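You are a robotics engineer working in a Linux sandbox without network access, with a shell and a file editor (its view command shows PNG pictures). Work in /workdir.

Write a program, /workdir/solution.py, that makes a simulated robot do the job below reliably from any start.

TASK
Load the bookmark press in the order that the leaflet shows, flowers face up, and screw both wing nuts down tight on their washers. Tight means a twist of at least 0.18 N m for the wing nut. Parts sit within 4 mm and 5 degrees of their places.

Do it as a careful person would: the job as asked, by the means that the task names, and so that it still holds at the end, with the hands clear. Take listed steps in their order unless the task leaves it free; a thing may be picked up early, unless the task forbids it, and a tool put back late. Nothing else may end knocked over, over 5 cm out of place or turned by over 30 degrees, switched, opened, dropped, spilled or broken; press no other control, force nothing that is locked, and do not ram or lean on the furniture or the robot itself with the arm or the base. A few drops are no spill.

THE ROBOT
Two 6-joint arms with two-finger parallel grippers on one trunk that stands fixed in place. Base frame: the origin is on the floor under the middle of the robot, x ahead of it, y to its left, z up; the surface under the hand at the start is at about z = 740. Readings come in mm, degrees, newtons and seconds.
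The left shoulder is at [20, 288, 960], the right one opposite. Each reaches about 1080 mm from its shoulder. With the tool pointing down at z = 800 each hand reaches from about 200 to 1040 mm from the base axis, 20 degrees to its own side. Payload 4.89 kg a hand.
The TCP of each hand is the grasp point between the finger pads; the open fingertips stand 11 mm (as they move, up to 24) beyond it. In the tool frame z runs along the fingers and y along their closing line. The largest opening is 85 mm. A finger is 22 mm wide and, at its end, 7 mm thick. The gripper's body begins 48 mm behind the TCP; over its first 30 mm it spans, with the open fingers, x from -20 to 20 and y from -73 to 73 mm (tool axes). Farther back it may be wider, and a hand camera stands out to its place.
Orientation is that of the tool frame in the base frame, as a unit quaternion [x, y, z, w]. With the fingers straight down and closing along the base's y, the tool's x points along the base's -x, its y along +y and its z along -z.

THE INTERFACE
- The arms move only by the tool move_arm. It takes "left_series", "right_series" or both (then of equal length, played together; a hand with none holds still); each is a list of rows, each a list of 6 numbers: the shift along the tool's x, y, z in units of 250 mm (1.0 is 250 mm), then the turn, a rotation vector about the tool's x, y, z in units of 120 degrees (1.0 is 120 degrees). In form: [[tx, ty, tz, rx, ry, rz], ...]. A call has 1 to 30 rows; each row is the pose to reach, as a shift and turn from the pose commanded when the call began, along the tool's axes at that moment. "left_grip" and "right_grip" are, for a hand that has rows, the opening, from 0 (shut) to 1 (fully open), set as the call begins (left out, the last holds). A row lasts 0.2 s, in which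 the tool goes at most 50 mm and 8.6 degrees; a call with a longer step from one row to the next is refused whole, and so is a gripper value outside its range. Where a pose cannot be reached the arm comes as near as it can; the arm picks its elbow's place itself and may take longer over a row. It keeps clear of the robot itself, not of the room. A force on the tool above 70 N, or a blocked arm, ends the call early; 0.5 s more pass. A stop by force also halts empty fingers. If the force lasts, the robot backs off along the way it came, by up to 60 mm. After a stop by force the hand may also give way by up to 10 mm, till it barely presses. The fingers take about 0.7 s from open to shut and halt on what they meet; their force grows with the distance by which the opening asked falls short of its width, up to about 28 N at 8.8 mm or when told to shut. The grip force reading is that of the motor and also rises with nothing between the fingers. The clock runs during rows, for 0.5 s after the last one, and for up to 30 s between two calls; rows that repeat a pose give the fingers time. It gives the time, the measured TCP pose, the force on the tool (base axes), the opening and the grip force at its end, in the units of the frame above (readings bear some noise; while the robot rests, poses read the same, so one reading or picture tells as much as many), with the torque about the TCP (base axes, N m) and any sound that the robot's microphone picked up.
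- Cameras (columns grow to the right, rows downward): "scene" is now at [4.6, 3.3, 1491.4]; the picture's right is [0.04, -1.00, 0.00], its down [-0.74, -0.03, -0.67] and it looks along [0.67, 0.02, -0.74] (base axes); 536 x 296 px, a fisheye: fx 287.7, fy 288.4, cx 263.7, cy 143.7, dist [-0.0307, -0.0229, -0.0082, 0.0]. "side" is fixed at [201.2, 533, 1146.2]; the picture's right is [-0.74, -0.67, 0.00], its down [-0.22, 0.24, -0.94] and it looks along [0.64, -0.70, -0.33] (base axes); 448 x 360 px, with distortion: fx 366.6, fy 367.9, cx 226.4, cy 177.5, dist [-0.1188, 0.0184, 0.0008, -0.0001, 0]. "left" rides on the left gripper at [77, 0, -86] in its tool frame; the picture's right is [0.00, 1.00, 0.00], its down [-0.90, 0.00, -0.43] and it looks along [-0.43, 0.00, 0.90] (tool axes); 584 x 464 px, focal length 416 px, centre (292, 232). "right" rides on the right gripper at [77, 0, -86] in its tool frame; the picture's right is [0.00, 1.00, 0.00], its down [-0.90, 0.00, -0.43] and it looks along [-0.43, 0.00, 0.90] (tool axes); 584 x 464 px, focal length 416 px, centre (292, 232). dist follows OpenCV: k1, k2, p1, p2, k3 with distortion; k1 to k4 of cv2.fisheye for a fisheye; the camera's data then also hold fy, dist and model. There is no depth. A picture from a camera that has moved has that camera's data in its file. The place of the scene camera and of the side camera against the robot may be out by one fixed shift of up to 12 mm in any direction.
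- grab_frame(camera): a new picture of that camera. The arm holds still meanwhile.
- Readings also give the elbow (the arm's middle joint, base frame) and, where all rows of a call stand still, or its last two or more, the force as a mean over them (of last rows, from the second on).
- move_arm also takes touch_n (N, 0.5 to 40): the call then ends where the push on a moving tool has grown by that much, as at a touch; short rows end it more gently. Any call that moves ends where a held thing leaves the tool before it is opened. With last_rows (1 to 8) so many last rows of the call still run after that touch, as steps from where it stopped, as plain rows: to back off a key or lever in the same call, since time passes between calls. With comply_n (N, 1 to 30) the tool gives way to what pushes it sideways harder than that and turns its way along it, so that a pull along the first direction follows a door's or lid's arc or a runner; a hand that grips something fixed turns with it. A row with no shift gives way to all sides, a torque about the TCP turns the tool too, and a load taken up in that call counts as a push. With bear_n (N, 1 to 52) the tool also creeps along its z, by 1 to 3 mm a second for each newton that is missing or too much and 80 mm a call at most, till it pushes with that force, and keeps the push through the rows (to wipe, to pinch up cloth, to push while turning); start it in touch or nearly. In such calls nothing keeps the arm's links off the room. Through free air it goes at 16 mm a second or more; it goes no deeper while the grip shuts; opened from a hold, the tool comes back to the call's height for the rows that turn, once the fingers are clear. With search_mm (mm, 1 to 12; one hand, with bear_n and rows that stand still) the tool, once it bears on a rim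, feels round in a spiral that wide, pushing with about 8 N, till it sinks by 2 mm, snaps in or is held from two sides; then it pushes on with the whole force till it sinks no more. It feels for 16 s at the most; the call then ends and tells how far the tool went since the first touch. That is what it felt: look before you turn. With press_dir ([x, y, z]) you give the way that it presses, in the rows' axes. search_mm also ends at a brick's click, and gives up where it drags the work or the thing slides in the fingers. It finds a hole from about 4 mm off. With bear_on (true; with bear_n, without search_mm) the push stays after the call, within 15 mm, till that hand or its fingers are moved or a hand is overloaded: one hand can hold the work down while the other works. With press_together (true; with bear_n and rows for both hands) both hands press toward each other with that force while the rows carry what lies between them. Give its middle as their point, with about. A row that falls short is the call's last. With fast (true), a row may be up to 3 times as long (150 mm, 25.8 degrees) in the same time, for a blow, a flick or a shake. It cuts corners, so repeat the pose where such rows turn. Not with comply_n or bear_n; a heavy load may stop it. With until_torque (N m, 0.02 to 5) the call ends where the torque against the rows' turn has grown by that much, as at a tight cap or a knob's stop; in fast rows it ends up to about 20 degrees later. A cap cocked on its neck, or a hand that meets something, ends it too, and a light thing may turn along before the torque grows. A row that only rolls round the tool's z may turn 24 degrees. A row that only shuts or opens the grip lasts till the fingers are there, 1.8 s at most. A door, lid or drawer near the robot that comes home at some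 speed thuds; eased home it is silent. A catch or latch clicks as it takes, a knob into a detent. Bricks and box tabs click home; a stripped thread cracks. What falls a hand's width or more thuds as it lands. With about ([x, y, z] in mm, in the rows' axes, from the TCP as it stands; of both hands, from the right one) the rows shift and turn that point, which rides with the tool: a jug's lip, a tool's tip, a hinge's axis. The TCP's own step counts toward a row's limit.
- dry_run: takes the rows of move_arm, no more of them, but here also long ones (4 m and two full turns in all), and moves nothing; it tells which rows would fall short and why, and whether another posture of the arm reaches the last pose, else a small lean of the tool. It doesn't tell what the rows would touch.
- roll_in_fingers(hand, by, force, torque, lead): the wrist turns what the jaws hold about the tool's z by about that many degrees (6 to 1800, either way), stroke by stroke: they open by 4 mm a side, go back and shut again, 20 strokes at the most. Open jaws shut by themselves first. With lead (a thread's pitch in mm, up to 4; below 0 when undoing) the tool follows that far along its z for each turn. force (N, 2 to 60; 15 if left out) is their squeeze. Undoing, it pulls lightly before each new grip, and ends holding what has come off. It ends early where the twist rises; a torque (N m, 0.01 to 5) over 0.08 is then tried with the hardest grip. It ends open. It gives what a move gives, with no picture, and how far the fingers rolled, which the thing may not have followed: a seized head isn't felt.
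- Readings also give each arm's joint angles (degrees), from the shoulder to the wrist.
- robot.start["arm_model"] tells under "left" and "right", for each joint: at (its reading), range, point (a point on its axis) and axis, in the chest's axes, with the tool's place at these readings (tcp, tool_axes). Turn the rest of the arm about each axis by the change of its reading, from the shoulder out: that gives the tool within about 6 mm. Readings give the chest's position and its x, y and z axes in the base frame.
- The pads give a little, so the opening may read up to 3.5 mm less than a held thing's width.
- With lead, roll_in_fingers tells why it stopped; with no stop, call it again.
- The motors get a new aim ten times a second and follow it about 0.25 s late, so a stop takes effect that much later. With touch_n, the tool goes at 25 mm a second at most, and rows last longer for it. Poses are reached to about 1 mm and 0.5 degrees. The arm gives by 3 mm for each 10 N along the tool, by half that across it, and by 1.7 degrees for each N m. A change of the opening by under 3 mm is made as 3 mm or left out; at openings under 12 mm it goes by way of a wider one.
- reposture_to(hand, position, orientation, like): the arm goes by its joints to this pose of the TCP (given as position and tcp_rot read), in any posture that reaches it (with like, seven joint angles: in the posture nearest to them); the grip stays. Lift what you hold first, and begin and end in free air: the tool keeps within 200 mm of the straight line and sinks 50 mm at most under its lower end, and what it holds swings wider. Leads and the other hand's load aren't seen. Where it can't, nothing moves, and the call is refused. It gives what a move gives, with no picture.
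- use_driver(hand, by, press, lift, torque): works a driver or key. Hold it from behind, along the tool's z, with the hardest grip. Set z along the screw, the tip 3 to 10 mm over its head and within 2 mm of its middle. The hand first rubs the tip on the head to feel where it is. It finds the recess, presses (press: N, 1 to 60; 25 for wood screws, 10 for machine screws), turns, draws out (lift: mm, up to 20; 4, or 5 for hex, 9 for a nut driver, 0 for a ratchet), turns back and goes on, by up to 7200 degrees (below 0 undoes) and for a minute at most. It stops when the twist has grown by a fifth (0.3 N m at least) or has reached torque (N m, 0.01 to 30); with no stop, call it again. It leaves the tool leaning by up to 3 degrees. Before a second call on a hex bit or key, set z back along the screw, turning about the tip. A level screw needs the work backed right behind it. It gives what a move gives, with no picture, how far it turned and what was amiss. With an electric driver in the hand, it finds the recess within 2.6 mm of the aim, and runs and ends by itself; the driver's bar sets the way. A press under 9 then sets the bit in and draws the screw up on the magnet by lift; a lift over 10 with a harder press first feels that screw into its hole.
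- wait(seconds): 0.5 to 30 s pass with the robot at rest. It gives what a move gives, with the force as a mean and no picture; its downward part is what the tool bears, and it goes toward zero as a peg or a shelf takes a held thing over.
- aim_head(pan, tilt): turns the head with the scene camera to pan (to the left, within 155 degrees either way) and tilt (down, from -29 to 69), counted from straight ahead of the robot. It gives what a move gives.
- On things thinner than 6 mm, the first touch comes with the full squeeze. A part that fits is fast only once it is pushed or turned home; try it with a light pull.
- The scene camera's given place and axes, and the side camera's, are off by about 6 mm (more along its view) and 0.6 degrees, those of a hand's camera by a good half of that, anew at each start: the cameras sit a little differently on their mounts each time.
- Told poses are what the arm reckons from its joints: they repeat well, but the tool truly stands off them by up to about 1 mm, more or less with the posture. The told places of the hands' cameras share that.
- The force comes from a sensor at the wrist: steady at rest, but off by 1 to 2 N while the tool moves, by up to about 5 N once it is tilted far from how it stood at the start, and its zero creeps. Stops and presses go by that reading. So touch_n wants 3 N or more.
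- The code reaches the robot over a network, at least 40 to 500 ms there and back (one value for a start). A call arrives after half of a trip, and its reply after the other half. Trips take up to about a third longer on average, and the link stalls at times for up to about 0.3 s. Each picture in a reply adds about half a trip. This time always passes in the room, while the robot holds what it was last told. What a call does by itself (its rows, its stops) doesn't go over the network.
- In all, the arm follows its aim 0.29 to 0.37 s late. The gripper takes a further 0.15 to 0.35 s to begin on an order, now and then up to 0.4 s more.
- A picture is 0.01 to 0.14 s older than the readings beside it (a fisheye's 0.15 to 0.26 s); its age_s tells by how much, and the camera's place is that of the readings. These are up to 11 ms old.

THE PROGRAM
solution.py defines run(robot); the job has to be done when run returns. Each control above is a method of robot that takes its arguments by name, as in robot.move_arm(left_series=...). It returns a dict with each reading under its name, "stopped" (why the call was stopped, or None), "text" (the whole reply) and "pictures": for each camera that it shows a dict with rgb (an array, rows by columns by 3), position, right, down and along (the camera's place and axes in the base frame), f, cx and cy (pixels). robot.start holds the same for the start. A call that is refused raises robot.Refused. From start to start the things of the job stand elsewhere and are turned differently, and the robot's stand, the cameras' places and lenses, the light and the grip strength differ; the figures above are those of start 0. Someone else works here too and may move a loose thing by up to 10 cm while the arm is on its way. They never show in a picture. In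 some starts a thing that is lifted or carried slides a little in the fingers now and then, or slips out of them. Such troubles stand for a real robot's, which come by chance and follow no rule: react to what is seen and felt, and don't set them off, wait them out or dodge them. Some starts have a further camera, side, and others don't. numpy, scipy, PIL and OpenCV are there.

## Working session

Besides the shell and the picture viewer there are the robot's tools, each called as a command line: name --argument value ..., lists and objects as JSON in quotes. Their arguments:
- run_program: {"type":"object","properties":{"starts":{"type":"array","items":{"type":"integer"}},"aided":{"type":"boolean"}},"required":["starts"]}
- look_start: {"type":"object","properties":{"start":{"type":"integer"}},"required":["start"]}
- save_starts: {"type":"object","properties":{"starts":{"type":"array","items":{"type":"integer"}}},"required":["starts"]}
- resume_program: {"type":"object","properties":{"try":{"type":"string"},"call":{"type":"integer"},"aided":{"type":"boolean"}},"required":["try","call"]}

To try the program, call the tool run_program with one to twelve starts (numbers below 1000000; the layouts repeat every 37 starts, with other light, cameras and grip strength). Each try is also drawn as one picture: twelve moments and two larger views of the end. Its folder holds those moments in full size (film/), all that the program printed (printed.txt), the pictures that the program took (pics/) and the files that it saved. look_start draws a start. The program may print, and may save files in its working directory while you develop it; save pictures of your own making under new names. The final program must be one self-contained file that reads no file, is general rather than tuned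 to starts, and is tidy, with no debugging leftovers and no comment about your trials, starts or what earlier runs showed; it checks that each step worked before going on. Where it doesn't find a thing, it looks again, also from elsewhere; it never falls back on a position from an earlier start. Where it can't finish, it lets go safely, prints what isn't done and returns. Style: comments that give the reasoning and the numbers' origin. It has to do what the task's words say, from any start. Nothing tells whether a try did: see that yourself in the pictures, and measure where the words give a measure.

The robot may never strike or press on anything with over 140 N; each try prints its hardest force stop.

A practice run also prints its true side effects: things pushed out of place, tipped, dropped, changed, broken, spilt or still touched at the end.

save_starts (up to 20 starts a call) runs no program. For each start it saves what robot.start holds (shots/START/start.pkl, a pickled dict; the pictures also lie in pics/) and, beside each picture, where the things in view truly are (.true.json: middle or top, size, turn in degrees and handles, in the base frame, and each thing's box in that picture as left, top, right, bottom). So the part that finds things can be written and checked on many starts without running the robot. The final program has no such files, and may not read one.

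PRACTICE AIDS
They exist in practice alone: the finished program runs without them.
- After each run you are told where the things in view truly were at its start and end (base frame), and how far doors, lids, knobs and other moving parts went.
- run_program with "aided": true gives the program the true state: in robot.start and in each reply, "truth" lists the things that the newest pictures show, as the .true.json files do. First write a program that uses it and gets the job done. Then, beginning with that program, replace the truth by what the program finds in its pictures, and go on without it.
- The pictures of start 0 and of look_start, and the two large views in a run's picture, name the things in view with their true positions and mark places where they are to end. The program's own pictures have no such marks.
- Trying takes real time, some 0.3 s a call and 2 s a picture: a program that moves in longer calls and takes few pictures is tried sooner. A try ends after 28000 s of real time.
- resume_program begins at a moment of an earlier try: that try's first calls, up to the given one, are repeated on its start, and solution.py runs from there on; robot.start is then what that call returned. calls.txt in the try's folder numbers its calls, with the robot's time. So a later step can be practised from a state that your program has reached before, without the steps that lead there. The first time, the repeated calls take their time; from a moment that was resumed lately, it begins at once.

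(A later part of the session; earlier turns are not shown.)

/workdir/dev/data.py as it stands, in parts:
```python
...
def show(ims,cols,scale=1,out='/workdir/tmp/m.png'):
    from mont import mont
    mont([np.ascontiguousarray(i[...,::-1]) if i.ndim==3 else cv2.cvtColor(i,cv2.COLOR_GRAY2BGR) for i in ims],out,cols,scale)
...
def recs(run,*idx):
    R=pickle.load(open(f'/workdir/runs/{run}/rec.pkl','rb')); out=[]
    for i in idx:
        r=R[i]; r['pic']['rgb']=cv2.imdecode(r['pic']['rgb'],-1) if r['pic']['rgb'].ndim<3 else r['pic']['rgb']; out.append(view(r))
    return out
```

View /workdir/tmp/m.png

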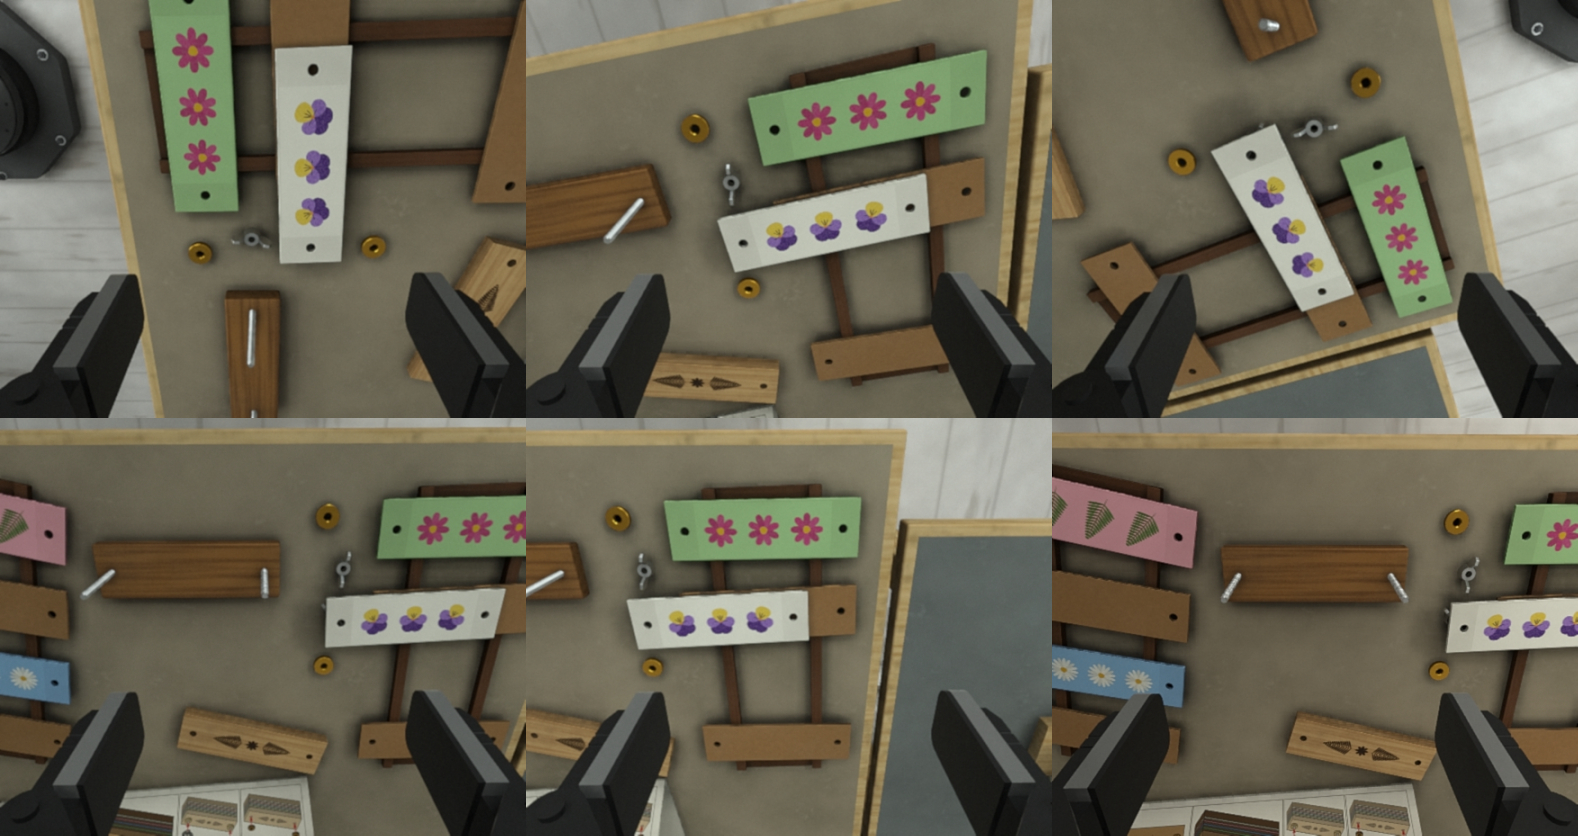

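```bash
cd /workdir; cat src/e_plan.py; sed -n 120,320p src/a_core.py
```

```text
# ---------------------------------------------------------------------------------------------
# Planning grips and places
# ---------------------------------------------------------------------------------------------
# What a small part needs between itself and the press to be gripped. A nut's wings dictate how the
# gripper stands, so its wide side may face the press.
BERTH = {"washer": 16.0, "nut": 38.0}


def tool_yaws(yaw):
    """The one or two tool yaws along this line that the last joint reaches, the smaller first."""
    yaws = half_turn(yaw) + np.array([0, 180, -180])
    return yaws[np.abs(yaws) <= 140]


def edge_pose(xy, z, yaw, lean, gap):
    """The pose that has the fingertips' lowest edge here, the fingers pointing away from the
    camera's side by this lean."""
    pose = make_pose(xy, z, yaw, lean * unit(yaw))
    pose[:3] -= axes_of(pose) @ [np.copysign(FINGER_WIDTH / 2, lean), 0, tip_length(gap)]
    return pose


def on_rest(hand, thing):
    return abs(thing.z - hand.table - REST_TOP) < 2


class Grip:
    """A way to take a part by its middle. A rough grip only serves to bring a small part to a
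    better place: it may lean or stand off the middle, and takes a nut however its wings lie."""

    def __init__(self, hand, thing, yaw, rough=False, lean=0.0, off=0.0):
        self.hand, self.thing, self.yaw = hand, thing, yaw
        self.rough, self.lean, self.off = rough, lean, off
        self.widest = SIZE[thing.kind][0] if rough else GRIP_WIDTH[thing.kind]
        self.opening = round(self.widest + 12)

    def pose(self):
        hand, thing, yaw = self.hand, self.thing, self.yaw
        if not self.rough and thing.kind != "washer":
            yaw += half_turn(thing.yaw - yaw)
        # The fingertips go as low as they can on the thin parts, but stay off what these lie on.
        tips = {"washer": 1.2, "nut": 1.2, "board": 4.0, "base": 7.0}.get(thing.kind, 0.8)
        if thing.kind in SHEETS and on_rest(hand, thing):
            tips = REST_BAR_TOP + 0.5 - REST_TOP
        short = np.interp(abs(self.lean), [0, 15], [FINGER_WIDTH / 2, 5]) + self.off
        return edge_pose(thing.xy - np.copysign(short, self.lean) * unit(yaw), thing.z + tips, yaw,
                         self.lean, GRIP_WIDTH[thing.kind])


def find_grip(bench, thing, hands, rough=False):
    """The plainest grip that is in reach and has room, or None."""
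    grips, stands = [], [(0, 0)]
    if rough:
        # Leaning gains reach; leaning and standing off, the fingers get at what touches the press.
        stands += [(lean, 0) for lean in range(4, 33, 4)] + [(8, 8), (-8, 8)]
    for hand in sorted(hands, key=lambda hand: hand.distance(thing.xy)):
        if rough or thing.kind == "washer":
            yaws = heading(hand.outward(thing.xy)) + np.array(sorted(range(-90, 91, 5), key=abs))
        else:
            yaws = tool_yaws(thing.yaw)
        grips += [Grip(hand, thing, yaw, rough, *stand) for yaw in yaws for stand in stands]
    grips = [grip for grip in grips if grip.hand.reaches(grip.pose())]
    ways = sorted(itertools.product(grips, (10, 2)),
                  key=lambda way: (way[0].off, way[0].lean, -way[1]))
    return next((grip for grip, margin in ways
                 if not bench.in_the_way(grip.pose(), grip.opening, thing, margin)), None)


def fallen_grips(bench, hand, slab):
    """The poses that straddle a fallen slab square to its face, the roomiest first."""
    others, ways = bench.loose + bench.rests + bench.press_but(slab.kind), []
    stations = [0] if slab.kind == "base" else range(-60, 61, 20)    # the base is heavy
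    for yaw, along in itertools.product((0, 180), stations):
        axes = turn_of(slab.place) @ turn_of([0, 0, 0, 0, 0, yaw]) @ DOWN
        pose = pose_of(slab.world([along, 0, 1.5 + tip_length(WIDTH)]), axes)
        if abs(pose[3]) < 140 and hand.spare_reach(pose) > 0:
            points = pose[:3] + skin(WIDTH + 12) @ axes.T
            gaps = [max(points[:, 2].min() - hand.table, 0)]
            gaps += [other.clearance(points) for other in others]
            ways.append((sum(1 / (gap + 0.3) for gap in gaps) + abs(along) / 40, pose))
    return [pose for _, pose in sorted(ways, key=lambda way: way[0])]


def nearest(hands, thing):
    return min(hands, key=lambda hand: hand.distance(thing.xy))


def raked(slab, hands):
    """The places, 10 mm apart, that a slab passes when it is drawn broadside into reach."""
    hand, way = nearest(hands, slab), [slab]
    while hand.distance(way[-1].xy) > hand.span:
        if len(way) > 20:
            raise Trouble(f"the {slab.kind} can't be drawn into reach")
        way.append(Thing(slab.kind, shifted(way[-1].place, -10 * unit(half_turn(slab.yaw + 90)))))
    return way


def footprint(xy, yaw):
    """Points all over a slab's outline, for an array of places."""
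    local = grid((-LENGTH / 2, -WIDTH / 2), (LENGTH, WIDTH), 1)[:177:16, :55:27].reshape(-1, 2)
    return np.asarray(xy)[..., None, :] + local @ np.array([unit(yaw), unit(yaw + 90)])


def well_sited(bench, hands):
    """Whether both hands can load the press, each can work its own stud from its own side, and
    the top board can be drawn into reach with room left for a finger."""
    press = bench.press
    return (all(hand.distance(press.xy) < hand.span for hand in hands)
            and abs(half_turn(press.yaw - 90)) < 30
            and all(raked(board, hands)[-1].distance(footprint(press.xy, press.yaw)).min() > 28
                    for board in bench.all("board")))


def choose_site(bench, hands):
    """A place for the press where it is well sited and leaves room to draw the top board into
    reach, and the small parts that have to give way to it; as few of these as can be."""
    press = bench.press
    fixed = [thing for thing in bench.loose if thing.kind not in SMALL]
    room = bench.room(fixed)
    spots = bench.cells[::2, ::2].reshape(-1, 2)
    spots = spots[np.all([hand.distance(spots) < hand.span - 8 for hand in hands], 0)]
    boards = [raked(board, hands)[-1] for board in bench.all("board")]
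    best = None
    for yaw in range(70, 111, 10):
        points = footprint(spots, yaw)
        spare = bench.at_cells(room, points).min(-1)
        for board in boards:
            spare = np.minimum(spare, board.distance(points).min(-1) - 35)
        cost = (np.linalg.norm(spots - press.xy, axis=1) / 200 + abs(yaw - 90) / 50
                + np.maximum(25 - spare, 0) / 6 + 100 * (spare < 8))
        for thing in bench.all(*SMALL):
            cost += thing.distance(points).min(-1) < BERTH[thing.kind]
        if best is None or cost.min() < best[0]:
            best = cost.min(), Thing("base", [*spots[cost.argmin()], press.z, 0, 0, yaw])
    if best[0] >= 100:
        raise Trouble("there is no room for the press within both hands' reach")
    site = best[1]
    return site, [thing for thing in bench.all(*SMALL)
                  if thing.distance(footprint(site.xy, site.yaw)).min() < BERTH[thing.kind]]


def choose_spot(bench, grip, hands, keep_off):
    """Where to put a small part down: in both hands' reach, with room all round, near by."""
    thing = grip.thing
    room = bench.room([other for other in bench.loose if other is not thing])
    # The press is tall, so it wants a wider berth than the flat things.
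    for other in [bench.press, *keep_off]:
        room = np.minimum(room, other.distance(bench.cells) - 25)
    score = np.minimum(room, 36) - np.linalg.norm(bench.cells - thing.xy, axis=-1) / 50
    score[np.any([hand.distance(bench.cells) > hand.span - 10 for hand in hands], 0)] = -np.inf
    for index in np.argsort(-score, axis=None)[:600:3]:
        spot = bench.cells.reshape(-1, 2)[index]
        pose = shifted(grip.pose(), spot - thing.xy)
        if room.flat[index] > 14 and not bench.in_the_way(pose, grip.opening, thing, 6):
            return spot
    raise Trouble(f"there is no room to put the {thing.kind} down")


class Hand:
    """One arm: what it reads, what it was last told, and how it is moved."""

    def __init__(self, robot, side):
        self.robot, self.side = robot, side
        chest = np.array(robot.start["chest position"], float)
        self.root = chest + robot.start["arm_model"][side]["point"][0]
        self.table = TABLE               # the table's height in this arm's own reckoning
        self.mount_error = np.zeros(6)   # of the camera, in its own axes (mm, degrees)
        self.table_colour = None
        self.calibrated = False
        self.held, self.hold = None, None    # the part in the fingers, and its pose in tool axes
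        self.parked = False
        self.read(robot.start)
        self.aim = self.pose.copy()
        # How far from its root the upright tool reaches at any working height.
        self.span = self.drawn_in(make_pose(self.root[:2] + [950, 0], TRAVEL_Z))[0] - self.root[0]

    def read(self, reply):
        self.position = np.array(reply[self.side + "_position"], float)
        self.axes = Rotation.from_quat(reply[self.side + "_tcp_rot"]).as_matrix()
        self.pose = pose_of(self.position, self.axes)
        self.pose[3] += 360 * round((self.facing(self.position) - self.pose[3]) / 360)
        self.gap = reply[self.side + "_finger_gap"]
        self.force = np.array(reply.get(self.side + "_mean force", reply[self.side + "_ft_force"]))
        self.torque = np.array(reply[self.side + "_torque"], float)

    # -- reach ----------------------------------------------------------------------------------
    def facing(self, xy):
        """The heading of the arm's plane with the wrist over this place. The last joint turns the
        tool by up to 175 degrees to either side of it."""
        aside = np.degrees(np.arcsin(SIDE_OFFSET / self.distance(xy)))
        return heading(self.outward(xy)) + np.sign(self.root[1]) * aside

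    def spare_reach(self, pose):
        """How much farther the arm could stretch at this pose; below 0 it is out of reach."""
        tool = axes_of(pose)[:, 2]
        wrist = pose[:3] - TOOL_LENGTH * tool
        plane = self.facing(wrist)
        ahead, across = np.append(unit(plane), 0.0), np.append(unit(plane + 90), 0.0)
        link = np.cross(tool, across)
        wrist = wrist - WRIST_LINK * link / np.linalg.norm(link) - self.root
        # With the elbow bent by less than 15 degrees the arm follows its aim poorly.
        longest = (UPPER_ARM + FOREARM) * np.cos(np.radians(15 / 2))
        return longest - np.hypot(wrist @ ahead, wrist[2])

    def reaches(self, pose):
        return self.spare_reach(raised(pose, 25)) >= 0

    def distance(self, xy):
        return np.linalg.norm(np.asarray(xy)[..., :2] - self.root[:2], axis=-1)

    def outward(self, xy):
        """Level direction from this arm's root to a place."""
        return unit(heading(np.asarray(xy[:2]) - self.root[:2]))

    def drawn_in(self, pose):
        """The pose, drawn toward the arm's root as far as it takes to reach it."""
        pose = pose.copy()
        while (spare := self.spare_reach(pose)) < -0.5:
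            pose[:2] += spare * self.outward(pose)
        return pose

    # -- motion ---------------------------------------------------------------------------------
    def _call(self, poses, opening=None, **stops):
        """One move_arm call through these poses. Returns why it was stopped, or None."""
        axes, rows = axes_of(self.aim), []
        for pose in poses:
            turn = Rotation.from_matrix(axes.T @ axes_of(pose)).as_rotvec(degrees=True)
            if turn[2] * (pose[3] - self.aim[3]) > 120 ** 2:    # past half a turn: keep its sense
                turn *= 1 - 360 / np.linalg.norm(turn)
            rows.append([*(axes.T @ (pose[:3] - self.aim[:3]) / 250), *(turn / 120)])
        call = {self.side + "_series": np.array(rows).tolist(), **stops}
        if opening is not None:
            call[self.side + "_grip"] = float(np.clip(opening / OPEN, 0, 1))
        reply = self.robot.move_arm(**call)
        self.read(reply)
        self.parked = False
        # The joints stick and slip by about 0.6 mm, so the pose that was ordered is the better
        # guess of the next call's origin, unless the call was cut short or fell short.
        miss = self.pose - poses[-1]
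        short = np.abs(miss[:3]).max() > 4 or np.abs(miss[3:]).max() > 1.5
        self.aim = self.pose.copy() if reply["stopped"] or short else poses[-1] + 0.25 * miss
        if short and "out of reach" in reply["text"]:
            raise Trouble(f"the {self.side} arm fell short of its pose")
        return reply["stopped"]

    def move(self, *waypoints, step=40.0, turn=8.0, rest=1, opening=None, **stops):
        """Go straight from waypoint to waypoint, by at most step mm and turn degrees a row."""
        poses, last = [], self.aim
        for pose in waypoints:
            way = pose - last
            count = max(np.linalg.norm(way[:3]) / step,
                        (abs(way[3]) + np.linalg.norm(way[4:])) / turn, 1)
            poses += [self.drawn_in(last + way * share)
                      for share in np.linspace(0, 1, int(np.ceil(count)) + 1)[1:]]
            poses.append(poses[-1])    # or the arm cuts the corner
            last = pose
        poses += [poses[-1]] * rest
        for first in range(0, len(poses), 30):
            if stopped := self._call(poses[first:first + 30], opening, **stops):
                return stopped
        return None

    def go(self, *waypoints, **how):
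        """A move through free air: a stop on the way is trouble."""
        if stopped := self.move(*waypoints, **how):
            raise Trouble(stopped)

    def travel(self, pose, height=TRAVEL_Z, **how):
        """Go up to the height if need be, across, and down to the pose."""
        start, end = self.aim.copy(), pose.copy()
        start[2], end[2] = max(start[2], height), max(end[2], height)
        self.go(*([start] if start[2] > self.aim[2] + 1 else []), end,
                *([pose] if end[2] > pose[2] + 1 else []), **how)

    def settle(self, pose, within=0.3):
        """Go to a pose nearby, and make up for what the sticking joints leave undone."""
        order = pose.copy()
        for _ in range(5):
            self.go(order, step=10, rest=2)
            miss = pose - self.pose
            # A turn of 0.2 degrees moves a sheet's holes by a quarter of a millimetre.
            if np.linalg.norm(miss[:2]) < within and abs(miss[3]) < 0.7 * within:
                break
            order += 0.7 * miss

    def feel(self, pose, step=2.0, force=3.5):
        """Creep to a pose. Returns whether something was touched on the way."""
        return self.move(pose, step=step, touch_n=force) is not None

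    def grip(self, opening, at=None):
        """Open or shut the fingers and wait for them: 0.7 s of travel after 0.75 s of delay."""
        self._call([self.aim if at is None else at] * 6, opening)
        return self.gap

    def roll(self, angle, step, **stops):
        """Turn about the tool's own axis, clockwise from above. Returns whether it was stopped."""
        shares = np.linspace(0, 1, int(np.ceil(abs(angle) / step)) + 1)[1:]
        poses = [self.aim - [0, 0, 0, angle * share, 0, 0] for share in shares]
        return self._call(poses + poses[-1:], **stops) is not None

    def park(self):
        """Out of the other arm's way, above everything on the table."""
        if not self.parked:
            # The kit lies some 130 mm to the right of the robot's middle.
            xy = self.root[:2] + [480, -130 - np.sign(self.root[1]) * 60]
            self.travel(make_pose(xy, TABLE + 280), rest=0)
            self.parked = True

    # -- what it holds --------------------------------------------------------------------------
    def take(self, thing):
        """Note that this part is in the fingers, just where it is now."""
        self.held = thing.kind
        self.hold = (self.axes.T @ (thing.place[:3] - self.position),
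                     self.axes.T @ turn_of(thing.place))

    def load(self):
        """The held part where it should be now."""
        angles = Rotation.from_matrix(self.axes @ self.hold[1]).as_euler("xyz", degrees=True)
        return Thing(self.held, [*(self.position + self.axes @ self.hold[0]), *angles])

    def bulk(self):
        """Points on the hand and on the underside of its load, in tool axes."""
        half = np.array(SIZE[self.held][:2]) / 2
        load = at_height(grid(-half, half + 1, min(half) / 3).reshape(-1, 2), 0)
        return np.vstack([skin(round(self.gap)), self.hold[0] + load @ self.hold[1].T])

    def pose_for(self, xy, z, yaw):
        """The pose that has the held part level, its underside's middle at this place."""
        axes = turn_of([0, 0, 0, 0, 0, yaw]) @ self.hold[1].T
        return pose_of(np.array([*xy, z]) - axes @ self.hold[0], axes)

    # -- the camera -----------------------------------------------------------------------------
    def look(self):
        return View(self, self.robot.grab_frame(camera=self.side)["pictures"][self.side])

    def look_from(self, pose):
        """Go to a pose with the fingers wide open, come to rest there, and look."""
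        self.travel(pose, rest=2, opening=OPEN)
        return self.look()

    def camera_over(self, xy, z, yaw):
        """The upright pose at height z that has the camera straight above a place."""
        pose = make_pose(xy, z, yaw)
        pose[:2] -= (axes_of(pose) @ (CAMERA_AT + CAMERA_AXES @ self.mount_error[:3]))[:2]
        return pose

    def viewpoint(self, target, distance, yaw=0.0, row=165):
        """A pose that shows the target this far off, in a row above the fingers (rows 297 on).
        The tool leans outward only as far as the reach demands."""
        ray = CAMERA_AXES @ [0, (row - 232) / 416, 1]
        in_tool = CAMERA_AT + distance * ray / np.linalg.norm(ray)
        for lean in range(0, 41, 4):
            pose = make_pose((0, 0), 0, yaw, lean * self.outward(target))
            pose[:3] = target - axes_of(pose) @ in_tool
            if self.spare_reach(pose) >= 0:
                break
        return self.drawn_in(pose)
```

```bash
cd /workdir; for s in 111 115 116 117 119 120 121; do echo == $s; grep -n -E "While trying|NOTE.*left the tool" runs/030_start$s/log.txt runs/030_start$s/printed.txt| cut -c1-230; done; cat dev/reg.py; cat dev/x3.py; cat dev/mk.sh
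```

```text
== 111
== 115
runs/030_start115/log.txt:190:   t=200.9 p=[731.2  27.  783.8 -89.8   0.2   0. ] F=[-0.1, 0.0, -0.3] T=[0.0, -0.01, -0.01] gap=43.2 NOTE ['stopped in row 4 (left hand): the held thing left the tool; the commanded pose is now the m
runs/030_start115/log.txt:916:   t=791.0 p=[836.5 -38.8 774.4  14.3   0.2  -0.3] F=[1.1, 1.3, 0.7] T=[-0.14, 0.16, 0.02] gap=0.0 NOTE ['stopped in row 8 (right hand): the held thing left the tool; the commanded pose is now the mea
runs/030_start115/printed.txt:2:While trying to put on layer 1 (white): stopped in row 4 (left hand): the held thing left the tool; the commanded pose is now the measured one
runs/030_start115/printed.txt:3:While trying to put on layer 9 (board): stopped in row 8 (right hand): the held thing left the tool; the commanded pose is now the measured one
runs/030_start115/printed.txt:4:While trying to put on a wing nut: the fingers met something beside the nut
== 116
runs/030_start116/log.txt:707:   t=546.5 p=[792.1  94.1 777.9 -89.9   0.2   0.1] F=[0.3, -0.2, -1.0] T=[0.04, 0.04, -0.01] gap=40.4 NOTE ['stopped in row 6 (left hand): the held thing left the tool; the commanded pose is now the m
runs/030_start116/printed.txt:2:While trying to put on layer 8 (card): stopped in row 6 (left hand): the held thing left the tool; the commanded pose is now the measured one
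== 117
== 119
== 120
runs/030_start120/log.txt:547:   t=436.9 p=[ 792.1 -156.5  848.8   89.7    0.1   -0.2] F=[0.4, -1.0, -0.7] T=[0.14, 0.06, 0.0] gap=0.0 NOTE ['stopped in row 4 (right hand): the held thing left the tool; the commanded pose is now t
runs/030_start120/log.txt:575:   t=471.8 p=[ 741.9 -231.9  779.5   99.    41.4    6.4] F=[-0.5, 0.0, 1.2] T=[0.04, 0.02, -0.01] gap=2.5 NOTE ['stopped in row 1 (right hand): the held thing left the tool; the commanded pose is now 
runs/030_start120/log.txt:599:   t=508.6 p=[ 757.4 -290.8  776.1  -80.    29.1    3.4] F=[-0.4, -0.3, 1.1] T=[0.06, 0.02, 0.0] gap=0.0 NOTE ['stopped in row 2 (right hand): the held thing left the tool; the commanded pose is now t
runs/030_start120/log.txt:734:   t=650.6 p=[ 812.  -288.2  855.6   94.8    0.2    0. ] F=[-0.2, -1.1, -0.5] T=[0.17, -0.02, -0.03] gap=43.2 NOTE ['stopped in row 3 (right hand): the held thing left the tool; the commanded pose is 
runs/030_start120/log.txt:764:   t=687.3 p=[ 875.3 -376.5  785.3   85.2    1.2    1.7] F=[-0.3, 0.2, 0.1] T=[0.0, -0.04, 0.0] gap=0.0 NOTE ['stopped in row 6 (right hand): the held thing left the tool; the commanded pose is now th
runs/030_start120/printed.txt:2:While trying to put on layer 6 (card): stopped in row 4 (right hand): the held thing left the tool; the commanded pose is now the measured one
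runs/030_start120/printed.txt:3:While trying to look over the table: the fallen card wasn't gripped
runs/030_start120/printed.txt:4:While trying to look over the table: the fallen card wasn't gripped
runs/030_start120/printed.txt:5:While trying to look over the table: the fallen card wasn't gripped
runs/030_start120/printed.txt:6:While trying to put on layer 6 (card): stopped in row 3 (right hand): the held thing left the tool; the commanded pose is now the measured one
runs/030_start120/printed.txt:7:While trying to look over the table: stopped in row 6 (right hand): the held thing left the tool; the commanded pose is now the measured one
runs/030_start120/printed.txt:8:While trying to put on a wing nut: the nut wouldn't go on the stud
== 121
runs/030_start121/log.txt:365:   t=314.6 p=[ 792.  -288.4  855.    90.2    0.1   -0.4] F=[0.2, 0.8, 0.1] T=[-0.08, 0.01, -0.01] gap=42.8 NOTE ['stopped in row 3 (right hand): the held thing left the tool; the commanded pose is now
runs/030_start121/log.txt:391:   t=347.5 p=[ 769.  -286.2  772.8   90.1    4.1   -3. ] F=[-0.5, 1.0, 1.1] T=[-0.13, -0.07, 0.0] gap=0.0 NOTE ['stopped in row 1 (right hand): the held thing left the tool; the commanded pose is now 
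runs/030_start121/log.txt:566:   t=511.2 p=[792.  -97.9 844.3 -90.2   0.1   0.1] F=[-0.1, 0.4, -0.2] T=[-0.07, 0.0, -0.01] gap=42.8 NOTE ['stopped in row 4 (left hand): the held thing left the tool; the commanded pose is now the m
runs/030_start121/printed.txt:2:While trying to put on layer 3 (pink): stopped in row 3 (right hand): the held thing left the tool; the commanded pose is now the measured one
runs/030_start121/printed.txt:3:While trying to look over the table: the fallen pink wasn't gripped
runs/030_start121/printed.txt:4:While trying to put on layer 4 (card): stopped in row 4 (left hand): the held thing left the tool; the commanded pose is now the measured one
# regression of the finders on recorded, aided runs: reg.py look|stock|hold|press RUN...
from data import *
S.debug=lambda *a: None
def true(v): return [(KIND[t['name']],np.array(t['centre']),t.get('yaw')) for t in (v.truth or []) if t['name'] in KIND]
def press_of(v):
    p=S.Press(); p.place=v.rec['press'][0].copy(); p.layers=list(v.rec['press'][1]); p.fittings={k:list(x) for k,x in v.rec['press'][2].items()}; return p
mode=sys.argv[1]
for run in sys.argv[2:]:
    R=pickle.load(open(f'/workdir/runs/{run}/rec.pkl','rb'))
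    def V(i):
        r=R[i]
        if r['pic']['rgb'].ndim<3: r['pic']['rgb']=cv2.imdecode(r['pic']['rgb'],-1)
        return view(r)
    if mode=='look':
        E=[]
        for i,r in enumerate(R):
            if r['name']!='look_at' or not r['truth']: continue
            v=V(i); T=true(v)
            k,c,y=min(T,key=lambda t:np.linalg.norm(v.project(t[1])-[292,110 if t[0] in S.SMALL else 205]))
            if k=='base': continue
            f=[t for t in S.find_loose(v,k) if np.linalg.norm(t.xy-c[:2])<10]
            if not f: print(run,i,k,'MISSED'); continue
            z=f[0].z; t=v.lay(f[0],v.table+(9 if k in S.SHEETS else 0)); E.append([*(t.xy-c[:2]),z-t.z])
        print(run,len(E),'mean',np.mean(E,0),'max',np.abs(E).max(0))
    if mode=='stock':
        i=0;n=0
        idx=[i for i,r in enumerate(R) if r['name']=='look_around']
        for j in range(0,min(len(idx)-7,48),8):
            vs=[V(i) for i in idx[j:j+8]]
            for v in vs:
                last=[r for r in R if r['side']==v.hand.side][-1]; v.hand.table=last['table']; v.hand.mount_error=last['mount']; v.anew()
            b=S.Bench(); b.press=press_of(vs[0])
            ok=b.take_stock(vs); T=[t for v in vs for t in true(v)]
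            if not T: continue
            err=lambda t:min(np.linalg.norm(t.xy-c[:2]) for k,c,y in T if k==t.kind)
            print(run,idx[j],ok,b.press.layers[-1],'press err %.1f'%err(b.press),'missing',dict(b.missing()),'worst',max([(round(err(t),1),t.kind) for t in b.loose],default=None))
    if mode=='hold':
        E=[]
        for i,r in enumerate(R):
            if not r['load']: continue
            v=V(i); t=S.Thing(*r['load'])
            f=S.refit(v,t,{"washer": (0, 1), "nut": (0, 1, 5)}.get(t.kind, (0, 1, 2, 4, 5)),7,S.held_washer_outline if t.kind=='washer' else None)
            if f is None: print(run,i,t.kind,'MISSED')
            else: E.append(f.place-t.place)
        if E: print(run,len(E),'mean',np.mean(E,0),'max',np.abs(E).max(0))
    if mode=='press':
        E=[]
        for i,r in enumerate(R):
            if r['name']!='look_at_press': continue
            v=V(i); p=press_of(v); p.place[2]=v.table; top=p.refit(v,(0,1,2,5),7)
            if top is None: print(run,i,'MISSED')
            else: E.append([*(top.xy-p.xy),top.top-p.top])
        if E: print(run,len(E),'mean',np.mean(E,0),'max',np.abs(E).max(0))
# drop the load on purpose: DROPS = list of (function in the stack, n-th call there, fraction of the rows)
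_move=Hand._call
def _call(self,poses,opening=None,**k):
    names=[f.function for f in inspect.stack()[1:8]]
    if self.held and DROPS and 'put_back' not in names and DROPS[0][0](self,names,poses):
        d=DROPS.pop(0); n=max(1,int(len(poses)*d[1]))
        if n>1: _move(self,poses[:n],None)
        debug('DROP',self.held,self.load().place); print('DROP',self.held,self.load().place)
        _move(self,(poses[n:n+2] or poses[-1:])+[(poses[n:n+2] or poses[-1:])[-1]]*3,self.gap+16)
        return 'the load left the tool (test)'
    return _move(self,poses,opening,**k)
Hand._call=_call
_nx=Job.next_step
def _stop(self):
    s=_nx(self)
    if not DROPS and self.surveyed and not self.searches and UNTIL(self): return None
    return s
Job.next_step=_stop
def far(h,poses): return np.linalg.norm(poses[-1][:2]-h.aim[:2])
#!/bin/bash
# mk.sh [extra.py] [run call] -> solution.py for development (state of that run at that call, for resume_program)
cd /workdir; cat src/*.py dev/rec.py > solution.py
if [ -n "$2" ]; then python - "$2" "$3" >> solution.py <<'P'
import sys,base64,zlib,pickle
print("import base64,zlib\nSTATE=zlib.decompress(base64.b64decode(%r))"%base64.b64encode(zlib.compress(pickle.load(open(f'runs/{sys.argv[1]}/states.pkl','rb'))[int(sys.argv[2])])))
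P
fi
[ -s "$1" ] && cat $1 >> solution.py; python -m pyflakes solution.py 2>/dev/null | grep -v "STATE\|redefinition"; python -c "import ast;ast.parse(open('/workdir/solution.py').read())"
```

```bash
cd /workdir; sed -n 540,612p runs/030_start120/log.txt | cut -c1-260; echo ......; sed -n 360,420p runs/030_start121/log.txt | cut -c1-260
```

```text
#220 reach<carry<thread_slab move_arm {'right_series': '2 rows to [-0.0, -0.1, -8.5, 0.1, -0.0, 0.1]'}
   t=432.2 p=[ 823.4 -322.8  786.8   87.9   -0.2   -0.1] F=[-0.8, -0.9, -1.0] T=[0.14, -0.11, -0.01] gap=54.0 
#221 reach<carry<thread_slab move_arm {'right_series': '3 rows to [-32.1, 33.3, 0.1, 0.1, 0.0, -2.0]'}
   t=433.7 p=[ 791.5 -289.5  786.4   89.7   -0.1   -0.1] F=[-0.1, -0.8, -0.7] T=[0.14, -0.02, -0.01] gap=54.0 
#222 thread_slab<load_layer move_arm {'right_series': '3 rows to [0.1, -0.1, -69.1, 0.0, 0.0, 0.0]'}
   t=435.2 p=[ 791.5 -289.6  855.4   89.7   -0.1   -0.1] F=[0.1, -0.7, -0.8] T=[0.12, 0.02, -0.04] gap=54.0 
#223 travel<thread_slab<load_layer move_arm {'right_series': '7 rows to [-191.1, 0.2, 9.8, 0.1, -0.0, -0.0]'}
   t=436.9 p=[ 792.1 -156.5  848.8   89.7    0.1   -0.2] F=[0.4, -1.0, -0.7] T=[0.14, 0.06, 0.0] gap=0.0 NOTE ['stopped in row 4 (right hand): the held thing left the tool; the commanded pose is now the measured one']
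   >> STEP 223 look over the table
#224 grip<let_go<survey move_arm {'right_series': '6 rows to [0.0, 0.0, 0.0, 0.0, 0.0, 0.0]', 'right_grip': 0.0}
   t=439.1 p=[ 792.  -156.7  848.6   89.7    0.1   -0.2] F=[0.1, -1.0, -0.3] T=[0.15, 0.02, -0.01] gap=0.0 
#225 grip<let_go<survey move_arm {'right_series': '6 rows to [0.0, 0.0, 0.0, 0.0, 0.0, 0.0]', 'right_grip': 0.16}
   t=441.6 p=[ 792.  -156.7  848.6   89.7    0.1   -0.2] F=[0.0, -0.6, 0.0] T=[0.1, -0.01, 0.0] gap=14.0 
#226 let_go<survey move_arm {'right_series': '4 rows to [0.1, -0.0, -22.3, 0.0, 0.0, 0.0]'}
   t=443.3 p=[ 791.9 -156.5  871.3   89.7    0.1   -0.2] F=[-0.1, -0.4, -0.6] T=[0.09, -0.01, -0.03] gap=14.0 
#227 travel<retrieve<survey move_arm {'right_series': '26 rows to [-44.1, 0.1, -88.5, -0.4, 0.1, 179.7]', 'right_grip': 1.0}
   t=449.3 p=[ 792.1 -111.9  959.5  -89.8    0.2    0. ] F=[-0.3, -0.9, -1.2] T=[0.16, -0.06, -0.03] gap=85.0 
#228 retrieve<survey grab_frame {'camera': 'right'}
   >> view 51
#229 travel<retrieve<survey move_arm {'right_series': '13 rows to [-37.1, -44.3, -0.0, 0.0, 0.0, -80.0]', 'right_grip': 1.0}
   t=453.1 p=[ 747.8 -149.3  959.6  -10.     0.1    0.1] F=[-0.3, -0.9, -0.6] T=[0.16, -0.02, -0.01] gap=85.0 
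#230 retrieve<survey grab_frame {'camera': 'right'}
   >> view 52
#231 travel<retrieve<survey move_arm {'right_series': '14 rows to [-37.1, -44.2, 0.0, 0.0, 0.0, -80.0]', 'right_grip': 1.0}
   t=457.0 p=[ 776.5 -199.4  959.3   70.    -0.3   -0. ] F=[-0.2, -0.6, -0.4] T=[0.09, -0.02, -0.02] gap=85.0 
#232 retrieve<survey grab_frame {'camera': 'right'}
   >> view 53
   >> fallen [ 758.37 -229.57  762.27  -42.1     0.07   98.93] [0.72]
#233 travel<retrieve_slab<retrieve move_arm {'right_series': '11 rows to [82.0, 92.7, 88.5, 41.3, -10.6, -27.6]', 'right_grip': 0.78}
   t=462.1 p=[ 661.4 -244.1  871.4   99.    41.6    6.4] F=[-0.2, -0.3, 1.4] T=[0.04, 0.09, 0.04] gap=65.9 
#234 feel<retrieve_slab<retrieve move_arm {'right_series': '30 rows to [0.1, 0.1, 117.3, 0.0, -0.0, 0.0]', 'touch_n': 3.5}
   t=469.0 p=[ 739.1 -232.7  784.5   99.    41.6    6.4] F=[-0.8, -0.6, 1.3] T=[0.06, 0.0, 0.06] gap=65.9 
#235 feel<retrieve_slab<retrieve move_arm {'right_series': '5 rows to [-0.0, 0.1, 11.8, 0.0, -0.0, 0.0]', 'touch_n': 3.5}
   t=470.4 p=[ 742.7 -231.5  779.7   99.    41.6    6.4] F=[-0.4, -0.2, 2.2] T=[0.11, -0.05, 0.05] gap=65.5 NOTE ["stopped in row 4 (right hand): the force on the tool changed by as much as was asked; the commanded pose now lies on the row's line, as far along
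#236 grip<retrieve_slab<retrieve move_arm {'right_series': '6 rows to [0.0, 0.0, -0.4, 0.0, 0.0, 0.0]', 'right_grip': 0.0}
   t=471.8 p=[ 741.9 -231.9  779.5   99.    41.4    6.4] F=[-0.5, 0.0, 1.2] T=[0.04, 0.02, -0.01] gap=2.5 NOTE ['stopped in row 1 (right hand): the held thing left the tool; the commanded pose is now the measured one']
   >> STEP 236 look over the table
#237 grip<let_go<survey move_arm {'right_series': '6 rows to [0.0, 0.0, 0.0, 0.0, 0.0, 0.0]', 'right_grip': 0.19}
   t=474.2 p=[ 741.3 -231.9  781.    99.    41.6    6.4] F=[-1.7, -1.0, 4.5] T=[0.09, 0.0, 0.08] gap=16.9 
#238 let_go<survey move_arm {'right_series': '9 rows to [0.3, -60.9, -67.8, 0.0, 0.0, 0.0]'}
   t=476.9 p=[ 741.5 -232.1  871.1   99.    41.5    6.4] F=[-1.0, -0.5, 0.9] T=[0.08, -0.06, 0.01] gap=16.9 
#239 travel<retrieve<survey move_arm {'right_series': '29 rows to [-109.1, -95.7, -33.2, -8.5, 59.0, 154.0]', 'right_grip': 1.0}
   t=483.6 p=[ 772.8 -116.4  959.   -64.9   -0.3    0. ] F=[-0.8, -0.8, -0.8] T=[0.15, -0.1, -0.02] gap=85.3 
#240 retrieve<survey grab_frame {'camera': 'right'}
   >> view 54
#241 travel<retrieve<survey move_arm {'right_series': '14 rows to [-37.1, -44.2, -0.1, -0.0, -0.1, -80.0]', 'right_grip': 1.0}
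   t=487.6 p=[ 748.7 -168.4  959.2   14.9   -0.1    0.1] F=[-0.1, -0.3, -0.4] T=[0.06, 0.0, -0.02] gap=85.3 
#242 retrieve<survey grab_frame {'camera': 'right'}
   >> view 55
#243 travel<retrieve<survey move_arm {'right_series': '14 rows to [-37.1, -44.3, -0.1, 0.0, 0.0, -80.0]', 'right_grip': 1.0}
   t=491.5 p=[ 795.9 -201.8  959.5   94.9   -0.1    0.2] F=[-0.4, -0.2, -0.6] T=[0.03, -0.05, -0.01] gap=85.3 
#244 retrieve<survey grab_frame {'camera': 'right'}
   >> view 56
   >> fallen [ 757.06 -230.2   755.56  -29.31    1.75   99.46] [0.75]
#245 travel<retrieve_slab<retrieve move_arm {'right_series': '28 rows to [86.3, 100.4, 88.4, 0.9, -44.5, 169.5]', 'right_grip': 0.78}
   t=499.9 p=[ 703.4 -297.   871.2  -79.8   29.2    3.4] F=[-0.6, 0.1, 0.7] T=[0.03, -0.04, -0.02] gap=66.2 
#246 feel<retrieve_slab<retrieve move_arm {'right_series': '30 rows to [0.1, -0.0, 112.9, 0.0, -0.0, 0.1]', 'touch_n': 3.5}
   t=506.7 p=[ 757.5 -290.9  774.9  -79.9   29.1    3.4] F=[-0.4, -0.4, 2.3] T=[0.07, 0.04, 0.03] gap=66.2 NOTE ["stopped in row 30 (right hand): the force on the tool changed by as much as was asked; the commanded pose now lies on the row's line, as far along
#247 grip<retrieve_slab<retrieve move_arm {'right_series': '6 rows to [0.0, -0.0, -0.4, 0.0, 0.0, 0.0]', 'right_grip': 0.0}
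   t=508.6 p=[ 757.4 -290.8  776.1  -80.    29.1    3.4] F=[-0.4, -0.3, 1.1] T=[0.06, 0.02, 0.0] gap=0.0 NOTE ['stopped in row 2 (right hand): the held thing left the tool; the commanded pose is now the measured one']
   >> STEP 247 look over the table
#248 grip<let_go<survey move_arm {'right_series': '6 rows to [0.0, 0.0, 0.0, 0.0, 0.0, 0.0]', 'right_grip': 0.16}
   t=511.1 p=[ 757.7 -290.7  777.9  -79.9   29.4    3.5] F=[-0.5, -0.6, 4.2] T=[0.11, 0.02, 0.01] gap=14.0 
#249 let_go<survey move_arm {'right_series': '9 rows to [-2.7, 46.3, -82.3, 0.0, 0.0, 0.0]'}
   t=513.7 p=[ 757.4 -291.1  871.2  -79.9   29.3    3.4] F=[-0.9, -0.2, 0.5] T=[0.05, -0.11, -0.02] gap=14.0 
#250 travel<retrieve<survey move_arm {'right_series': '12 rows to [157.8, 69.3, -67.7, 27.6, 11.9, -39.1]', 'right_grip': 1.0}
   t=517.0 p=[ 757.2 -128.   959.6  -40.1    0.2    0.2] F=[-0.5, -0.8, -0.4] T=[0.1, -0.11, -0.02] gap=85.3 
#251 retrieve<survey grab_frame {'camera': 'right'}
   >> view 57
#252 travel<retrieve<survey move_arm {'right_series': '14 rows to [-37.2, -44.2, 0.0, 0.0, 0.1, -80.0]', 'right_grip': 1.0}
   t=521.0 p=[ 758.2 -185.6  959.1   40.    -0.3    0. ] F=[-0.4, -0.3, -0.3] T=[0.07, -0.03, -0.01] gap=85.3 
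#253 retrieve<survey grab_frame {'camera': 'right'}
   >> view 58
......
#153 reach<carry<thread_slab move_arm {'right_series': '2 rows to [0.0, 0.0, -10.7, 0.0, 0.0, 0.0]'}
   t=311.0 p=[ 740.4 -415.9  778.4  100.2   -0.1   -0.2] F=[-0.5, -0.1, -0.5] T=[0.02, -0.09, -0.02] gap=54.0 
#154 reach<carry<thread_slab move_arm {'right_series': '7 rows to [-115.5, -73.6, -0.4, -0.1, 0.0, 10.3]'}
   t=313.3 p=[ 791.9 -288.6  777.9   90.1   -0.2   -0. ] F=[-0.3, 0.5, -0.6] T=[-0.07, -0.07, -0.01] gap=54.0 
#155 thread_slab<load_layer move_arm {'right_series': '3 rows to [0.2, 0.2, -76.4, 0.0, 0.0, 0.0]'}
   t=314.6 p=[ 792.  -288.4  855.    90.2    0.1   -0.4] F=[0.2, 0.8, 0.1] T=[-0.08, 0.01, -0.01] gap=42.8 NOTE ['stopped in row 3 (right hand): the held thing left the tool; the commanded pose is now the measured one']
   >> STEP 155 look over the table
#156 grip<let_go<survey move_arm {'right_series': '6 rows to [0.0, 0.0, 0.0, 0.0, 0.0, 0.0]', 'right_grip': 0.0}
   t=316.7 p=[ 792.  -288.8  854.8   90.     0.1   -0.2] F=[-0.3, 0.2, -0.5] T=[-0.01, -0.06, 0.0] gap=0.0 
#157 grip<let_go<survey move_arm {'right_series': '6 rows to [0.0, 0.0, 0.0, 0.0, 0.0, 0.0]', 'right_grip': 0.16}
   t=319.1 p=[ 792.1 -288.8  854.8   90.     0.1   -0.2] F=[-0.2, 0.1, -0.6] T=[0.0, -0.05, 0.0] gap=14.0 
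#158 let_go<survey move_arm {'right_series': '4 rows to [0.1, -0.0, -16.1, 0.0, 0.0, 0.0]'}
   t=320.8 p=[ 791.7 -288.9  870.9   90.     0.1   -0.2] F=[0.4, 1.0, -0.7] T=[-0.12, 0.05, -0.02] gap=14.0 
#159 travel<retrieve<survey move_arm {'right_series': '26 rows to [-44.4, -0.3, -88.4, -0.5, 0.1, 180.1]', 'right_grip': 1.0}
   t=326.9 p=[ 792.2 -243.5  959.   -90.1   -0.1   -0.1] F=[-0.2, 0.8, -0.7] T=[-0.11, -0.04, 0.0] gap=85.2 
#160 retrieve<survey grab_frame {'camera': 'right'}
   >> view 38
#161 travel<retrieve<survey move_arm {'right_series': '14 rows to [-37.2, -44.3, 0.0, -0.0, 0.0, -80.0]', 'right_grip': 1.0}
   t=330.9 p=[ 747.9 -280.9  959.   -10.     0.2    0.2] F=[-0.4, 0.8, -0.4] T=[-0.11, -0.05, -0.02] gap=85.2 
#162 retrieve<survey grab_frame {'camera': 'right'}
   >> view 39
#163 travel<retrieve<survey move_arm {'right_series': '14 rows to [-37.1, -44.3, -0.0, 0.0, 0.1, -80.0]', 'right_grip': 1.0}
   t=334.8 p=[ 776.2 -330.8  958.7   70.2    0.1    0.1] F=[-0.6, 1.2, 0.4] T=[-0.19, -0.09, 0.01] gap=85.2 
#164 retrieve<survey grab_frame {'camera': 'right'}
   >> view 40
   >> fallen [ 771.17 -287.21  748.27    4.33   -2.91  -89.97] [0.91]
#165 travel<retrieve_slab<retrieve move_arm {'right_series': '6 rows to [-41.9, 30.9, 88.0, 4.8, 2.1, -20.1]', 'right_grip': 0.78}
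   t=338.9 p=[ 761.6 -281.1  871.4   90.2    4.5   -3.3] F=[-0.4, 0.8, -0.3] T=[-0.09, -0.05, -0.01] gap=66.5 
#166 feel<retrieve_slab<retrieve move_arm {'right_series': '29 rows to [-0.2, 0.0, 105.8, -0.0, -0.1, 0.0]', 'touch_n': 3.5}
   t=345.7 p=[ 769.8 -286.3  765.5   90.1    4.4   -3.2] F=[-0.6, 0.8, 0.3] T=[-0.1, -0.07, 0.01] gap=66.5 
#167 grip<retrieve_slab<retrieve move_arm {'right_series': '6 rows to [0.0, -0.0, -0.4, 0.0, 0.0, 0.0]', 'right_grip': 0.0}
   t=347.5 p=[ 769.  -286.2  772.8   90.1    4.1   -3. ] F=[-0.5, 1.0, 1.1] T=[-0.13, -0.07, 0.0] gap=0.0 NOTE ['stopped in row 1 (right hand): the held thing left the tool; the commanded pose is now the measured one']
   >> STEP 167 look over the table
#168 grip<let_go<survey move_arm {'right_series': '6 rows to [0.0, 0.0, 0.0, 0.0, 0.0, 0.0]', 'right_grip': 0.16}
   t=349.9 p=[ 769.  -286.2  772.9   90.1    4.1   -3. ] F=[-0.3, 0.2, -0.1] T=[-0.02, -0.04, -0.01] gap=14.0 
#169 let_go<survey move_arm {'right_series': '9 rows to [5.1, -7.1, -97.8, 0.0, 0.0, 0.0]'}
   t=352.6 p=[ 769.1 -286.2  870.7   90.1    4.1   -3. ] F=[-0.7, 0.8, 0.1] T=[-0.1, -0.09, -0.01] gap=14.0 
#170 travel<retrieve<survey move_arm {'right_series': '24 rows to [-33.5, -10.5, -89.5, -5.3, 4.7, 154.9]', 'right_grip': 1.0}
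   t=358.2 p=[ 773.1 -247.8  959.2  -65.    -0.1    0.1] F=[0.0, 0.6, -1.0] T=[-0.09, -0.01, -0.03] gap=84.8 
#171 retrieve<survey grab_frame {'camera': 'right'}
   >> view 41
#172 travel<retrieve<survey move_arm {'right_series': '14 rows to [-37.2, -44.3, 0.0, 0.0, -0.0, -80.0]', 'right_grip': 1.0}
   t=362.2 p=[ 748.6 -300.6  958.7   14.9    0.     0. ] F=[-0.5, 1.2, 0.0] T=[-0.16, -0.09, -0.01] gap=84.8 
#173 retrieve<survey grab_frame {'camera': 'right'}
   >> view 42
#174 travel<retrieve<survey move_arm {'right_series': '14 rows to [-37.2, -44.2, -0.1, 0.0, 0.0, -80.0]', 'right_grip': 1.0}
   t=366.1 p=[ 796.5 -332.9  958.8   94.9   -0.2   -0.2] F=[-0.1, 0.8, -0.6] T=[-0.1, -0.02, 0.0] gap=84.8 
#175 retrieve<survey grab_frame {'camera': 'right'}
   >> view 43
   >> fallen [ 795.44 -285.24  748.09    4.17   -3.08  -85.65] [0.91]
#176 travel<retrieve_slab<retrieve move_arm {'right_series': '26 rows to [-54.7, 5.3, 88.0, 4.8, -6.6, 180.3]', 'right_grip': 0.78}
   t=374.0 p=[ 785.7 -279.   871.5  -85.5    4.5   -2.7] F=[-0.7, 0.6, -0.2] T=[-0.07, -0.1, 0.02] gap=66.0 
#177 feel<retrieve_slab<retrieve move_arm {'right_series': '29 rows to [-0.1, 0.0, 106.1, 0.0, 0.0, 0.0]', 'touch_n': 3.5}
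   t=380.7 p=[ 794.8 -284.5  765.2  -85.5    4.5   -2.9] F=[-0.5, 0.2, 0.3] T=[-0.02, -0.06, 0.02] gap=66.0 
#178 grip<retrieve_slab<retrieve move_arm {'right_series': '6 rows to [-0.0, 0.0, -0.4, 0.0, 0.0, 0.0]', 'right_grip': 0.0}
   t=383.3 p=[ 794.8 -284.5  765.3  -85.5    4.3   -2.7] F=[-0.4, 0.2, 0.4] T=[0.0, -0.05, 0.01] gap=54.0 
#179 reach<carry<put_down move_arm {'right_series': '2 rows to [-0.9, 1.2, -16.2, 0.0, 0.0, 0.0]'}
   t=384.7 p=[ 794.5 -284.6  782.1  -85.5    4.3   -2.7] F=[-0.6, 0.1, -0.5] T=[-0.02, -0.09, -0.01] gap=54.0 
#180 reach<carry<put_down move_arm {'right_series': '25 rows to [-126.7, -65.1, 2.2, -5.4, 6.4, -185.8]'}
   t=390.6 p=[ 739.2 -415.9  781.8  100.3    0.3   -0.2] F=[0.0, 1.0, -0.4] T=[-0.13, -0.01, 0.01] gap=54.0 
#181 feel<put_down<put_back move_arm {'right_series': '8 rows to [0.0, -0.1, 15.1, -0.0, -0.1, -0.0]', 'touch_n': 3.5}
```

```bash
cd /workdir/dev; grep -n "fallen \[" ../runs/030_start120/log.txt | cut -c1-120; python -c "
from data import *
vs=recs('030_start121',39,42)+recs('030_start120',52,55,58,61)
show([v.rgb for v in vs],3,0.9)
"; grep -n -B12 -A3 "STEP" ../runs/030_start120/log.txt | sed -n '/STEP 247/,/STEP 2[7-9]/p' | grep -A1 "retrieve_slab" | cut -c1-200
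```

```text
567:   >> fallen [ 758.37 -229.57  762.27  -42.1     0.07   98.93] [0.72]
593:   >> fallen [ 757.06 -230.2   755.56  -29.31    1.75   99.46] [0.75]
617:   >> fallen [ 743.52 -228.6   751.58  -10.24   -1.76  108.  ] [0.89]
641:   >> fallen [ 731.38 -232.35  745.97    1.97   -1.62  102.67] [0.85]
754:   >> fallen [ 793.84 -288.23  757.7    -3.4    -4.4    92.08] [0.88]
784:   >> fallen [ 851.05 -344.65  749.56   -2.17    4.36   86.27] [0.92]
618-#256 travel<retrieve_slab<retrieve move_arm {'right_series': '6 rows to [11.5, 103.8, 88.3, 10.4, -0.7, 12.1]', 'right_grip': 0.78}
619-   t=529.0 p=[ 730.2 -258.3  871.1  107.8    9.3    4.6] F=[-0.1, 0.0, 0.5] T=[0.02, 0.01, -0.01] gap=66.2 
620-#257 feel<retrieve_slab<retrieve move_arm {'right_series': '29 rows to [-0.2, -0.0, 104.6, -0.0, -0.1, -0.0]', 'touch_n': 3.5}
621-   t=535.6 p=[ 746.4 -248.4  768.2  107.8    9.3    4.6] F=[-0.1, -0.2, 0.4] T=[0.06, -0.02, 0.0] gap=66.2 
622-#258 grip<retrieve_slab<retrieve move_arm {'right_series': '6 rows to [0.0, -0.0, -0.4, 0.0, 0.0, 0.0]', 'right_grip': 0.0}
623-   t=538.6 p=[ 746.6 -249.3  771.8  107.7    9.2    5. ] F=[-2.3, 0.7, 8.5] T=[0.0, 0.01, -0.06] gap=0.0 
```

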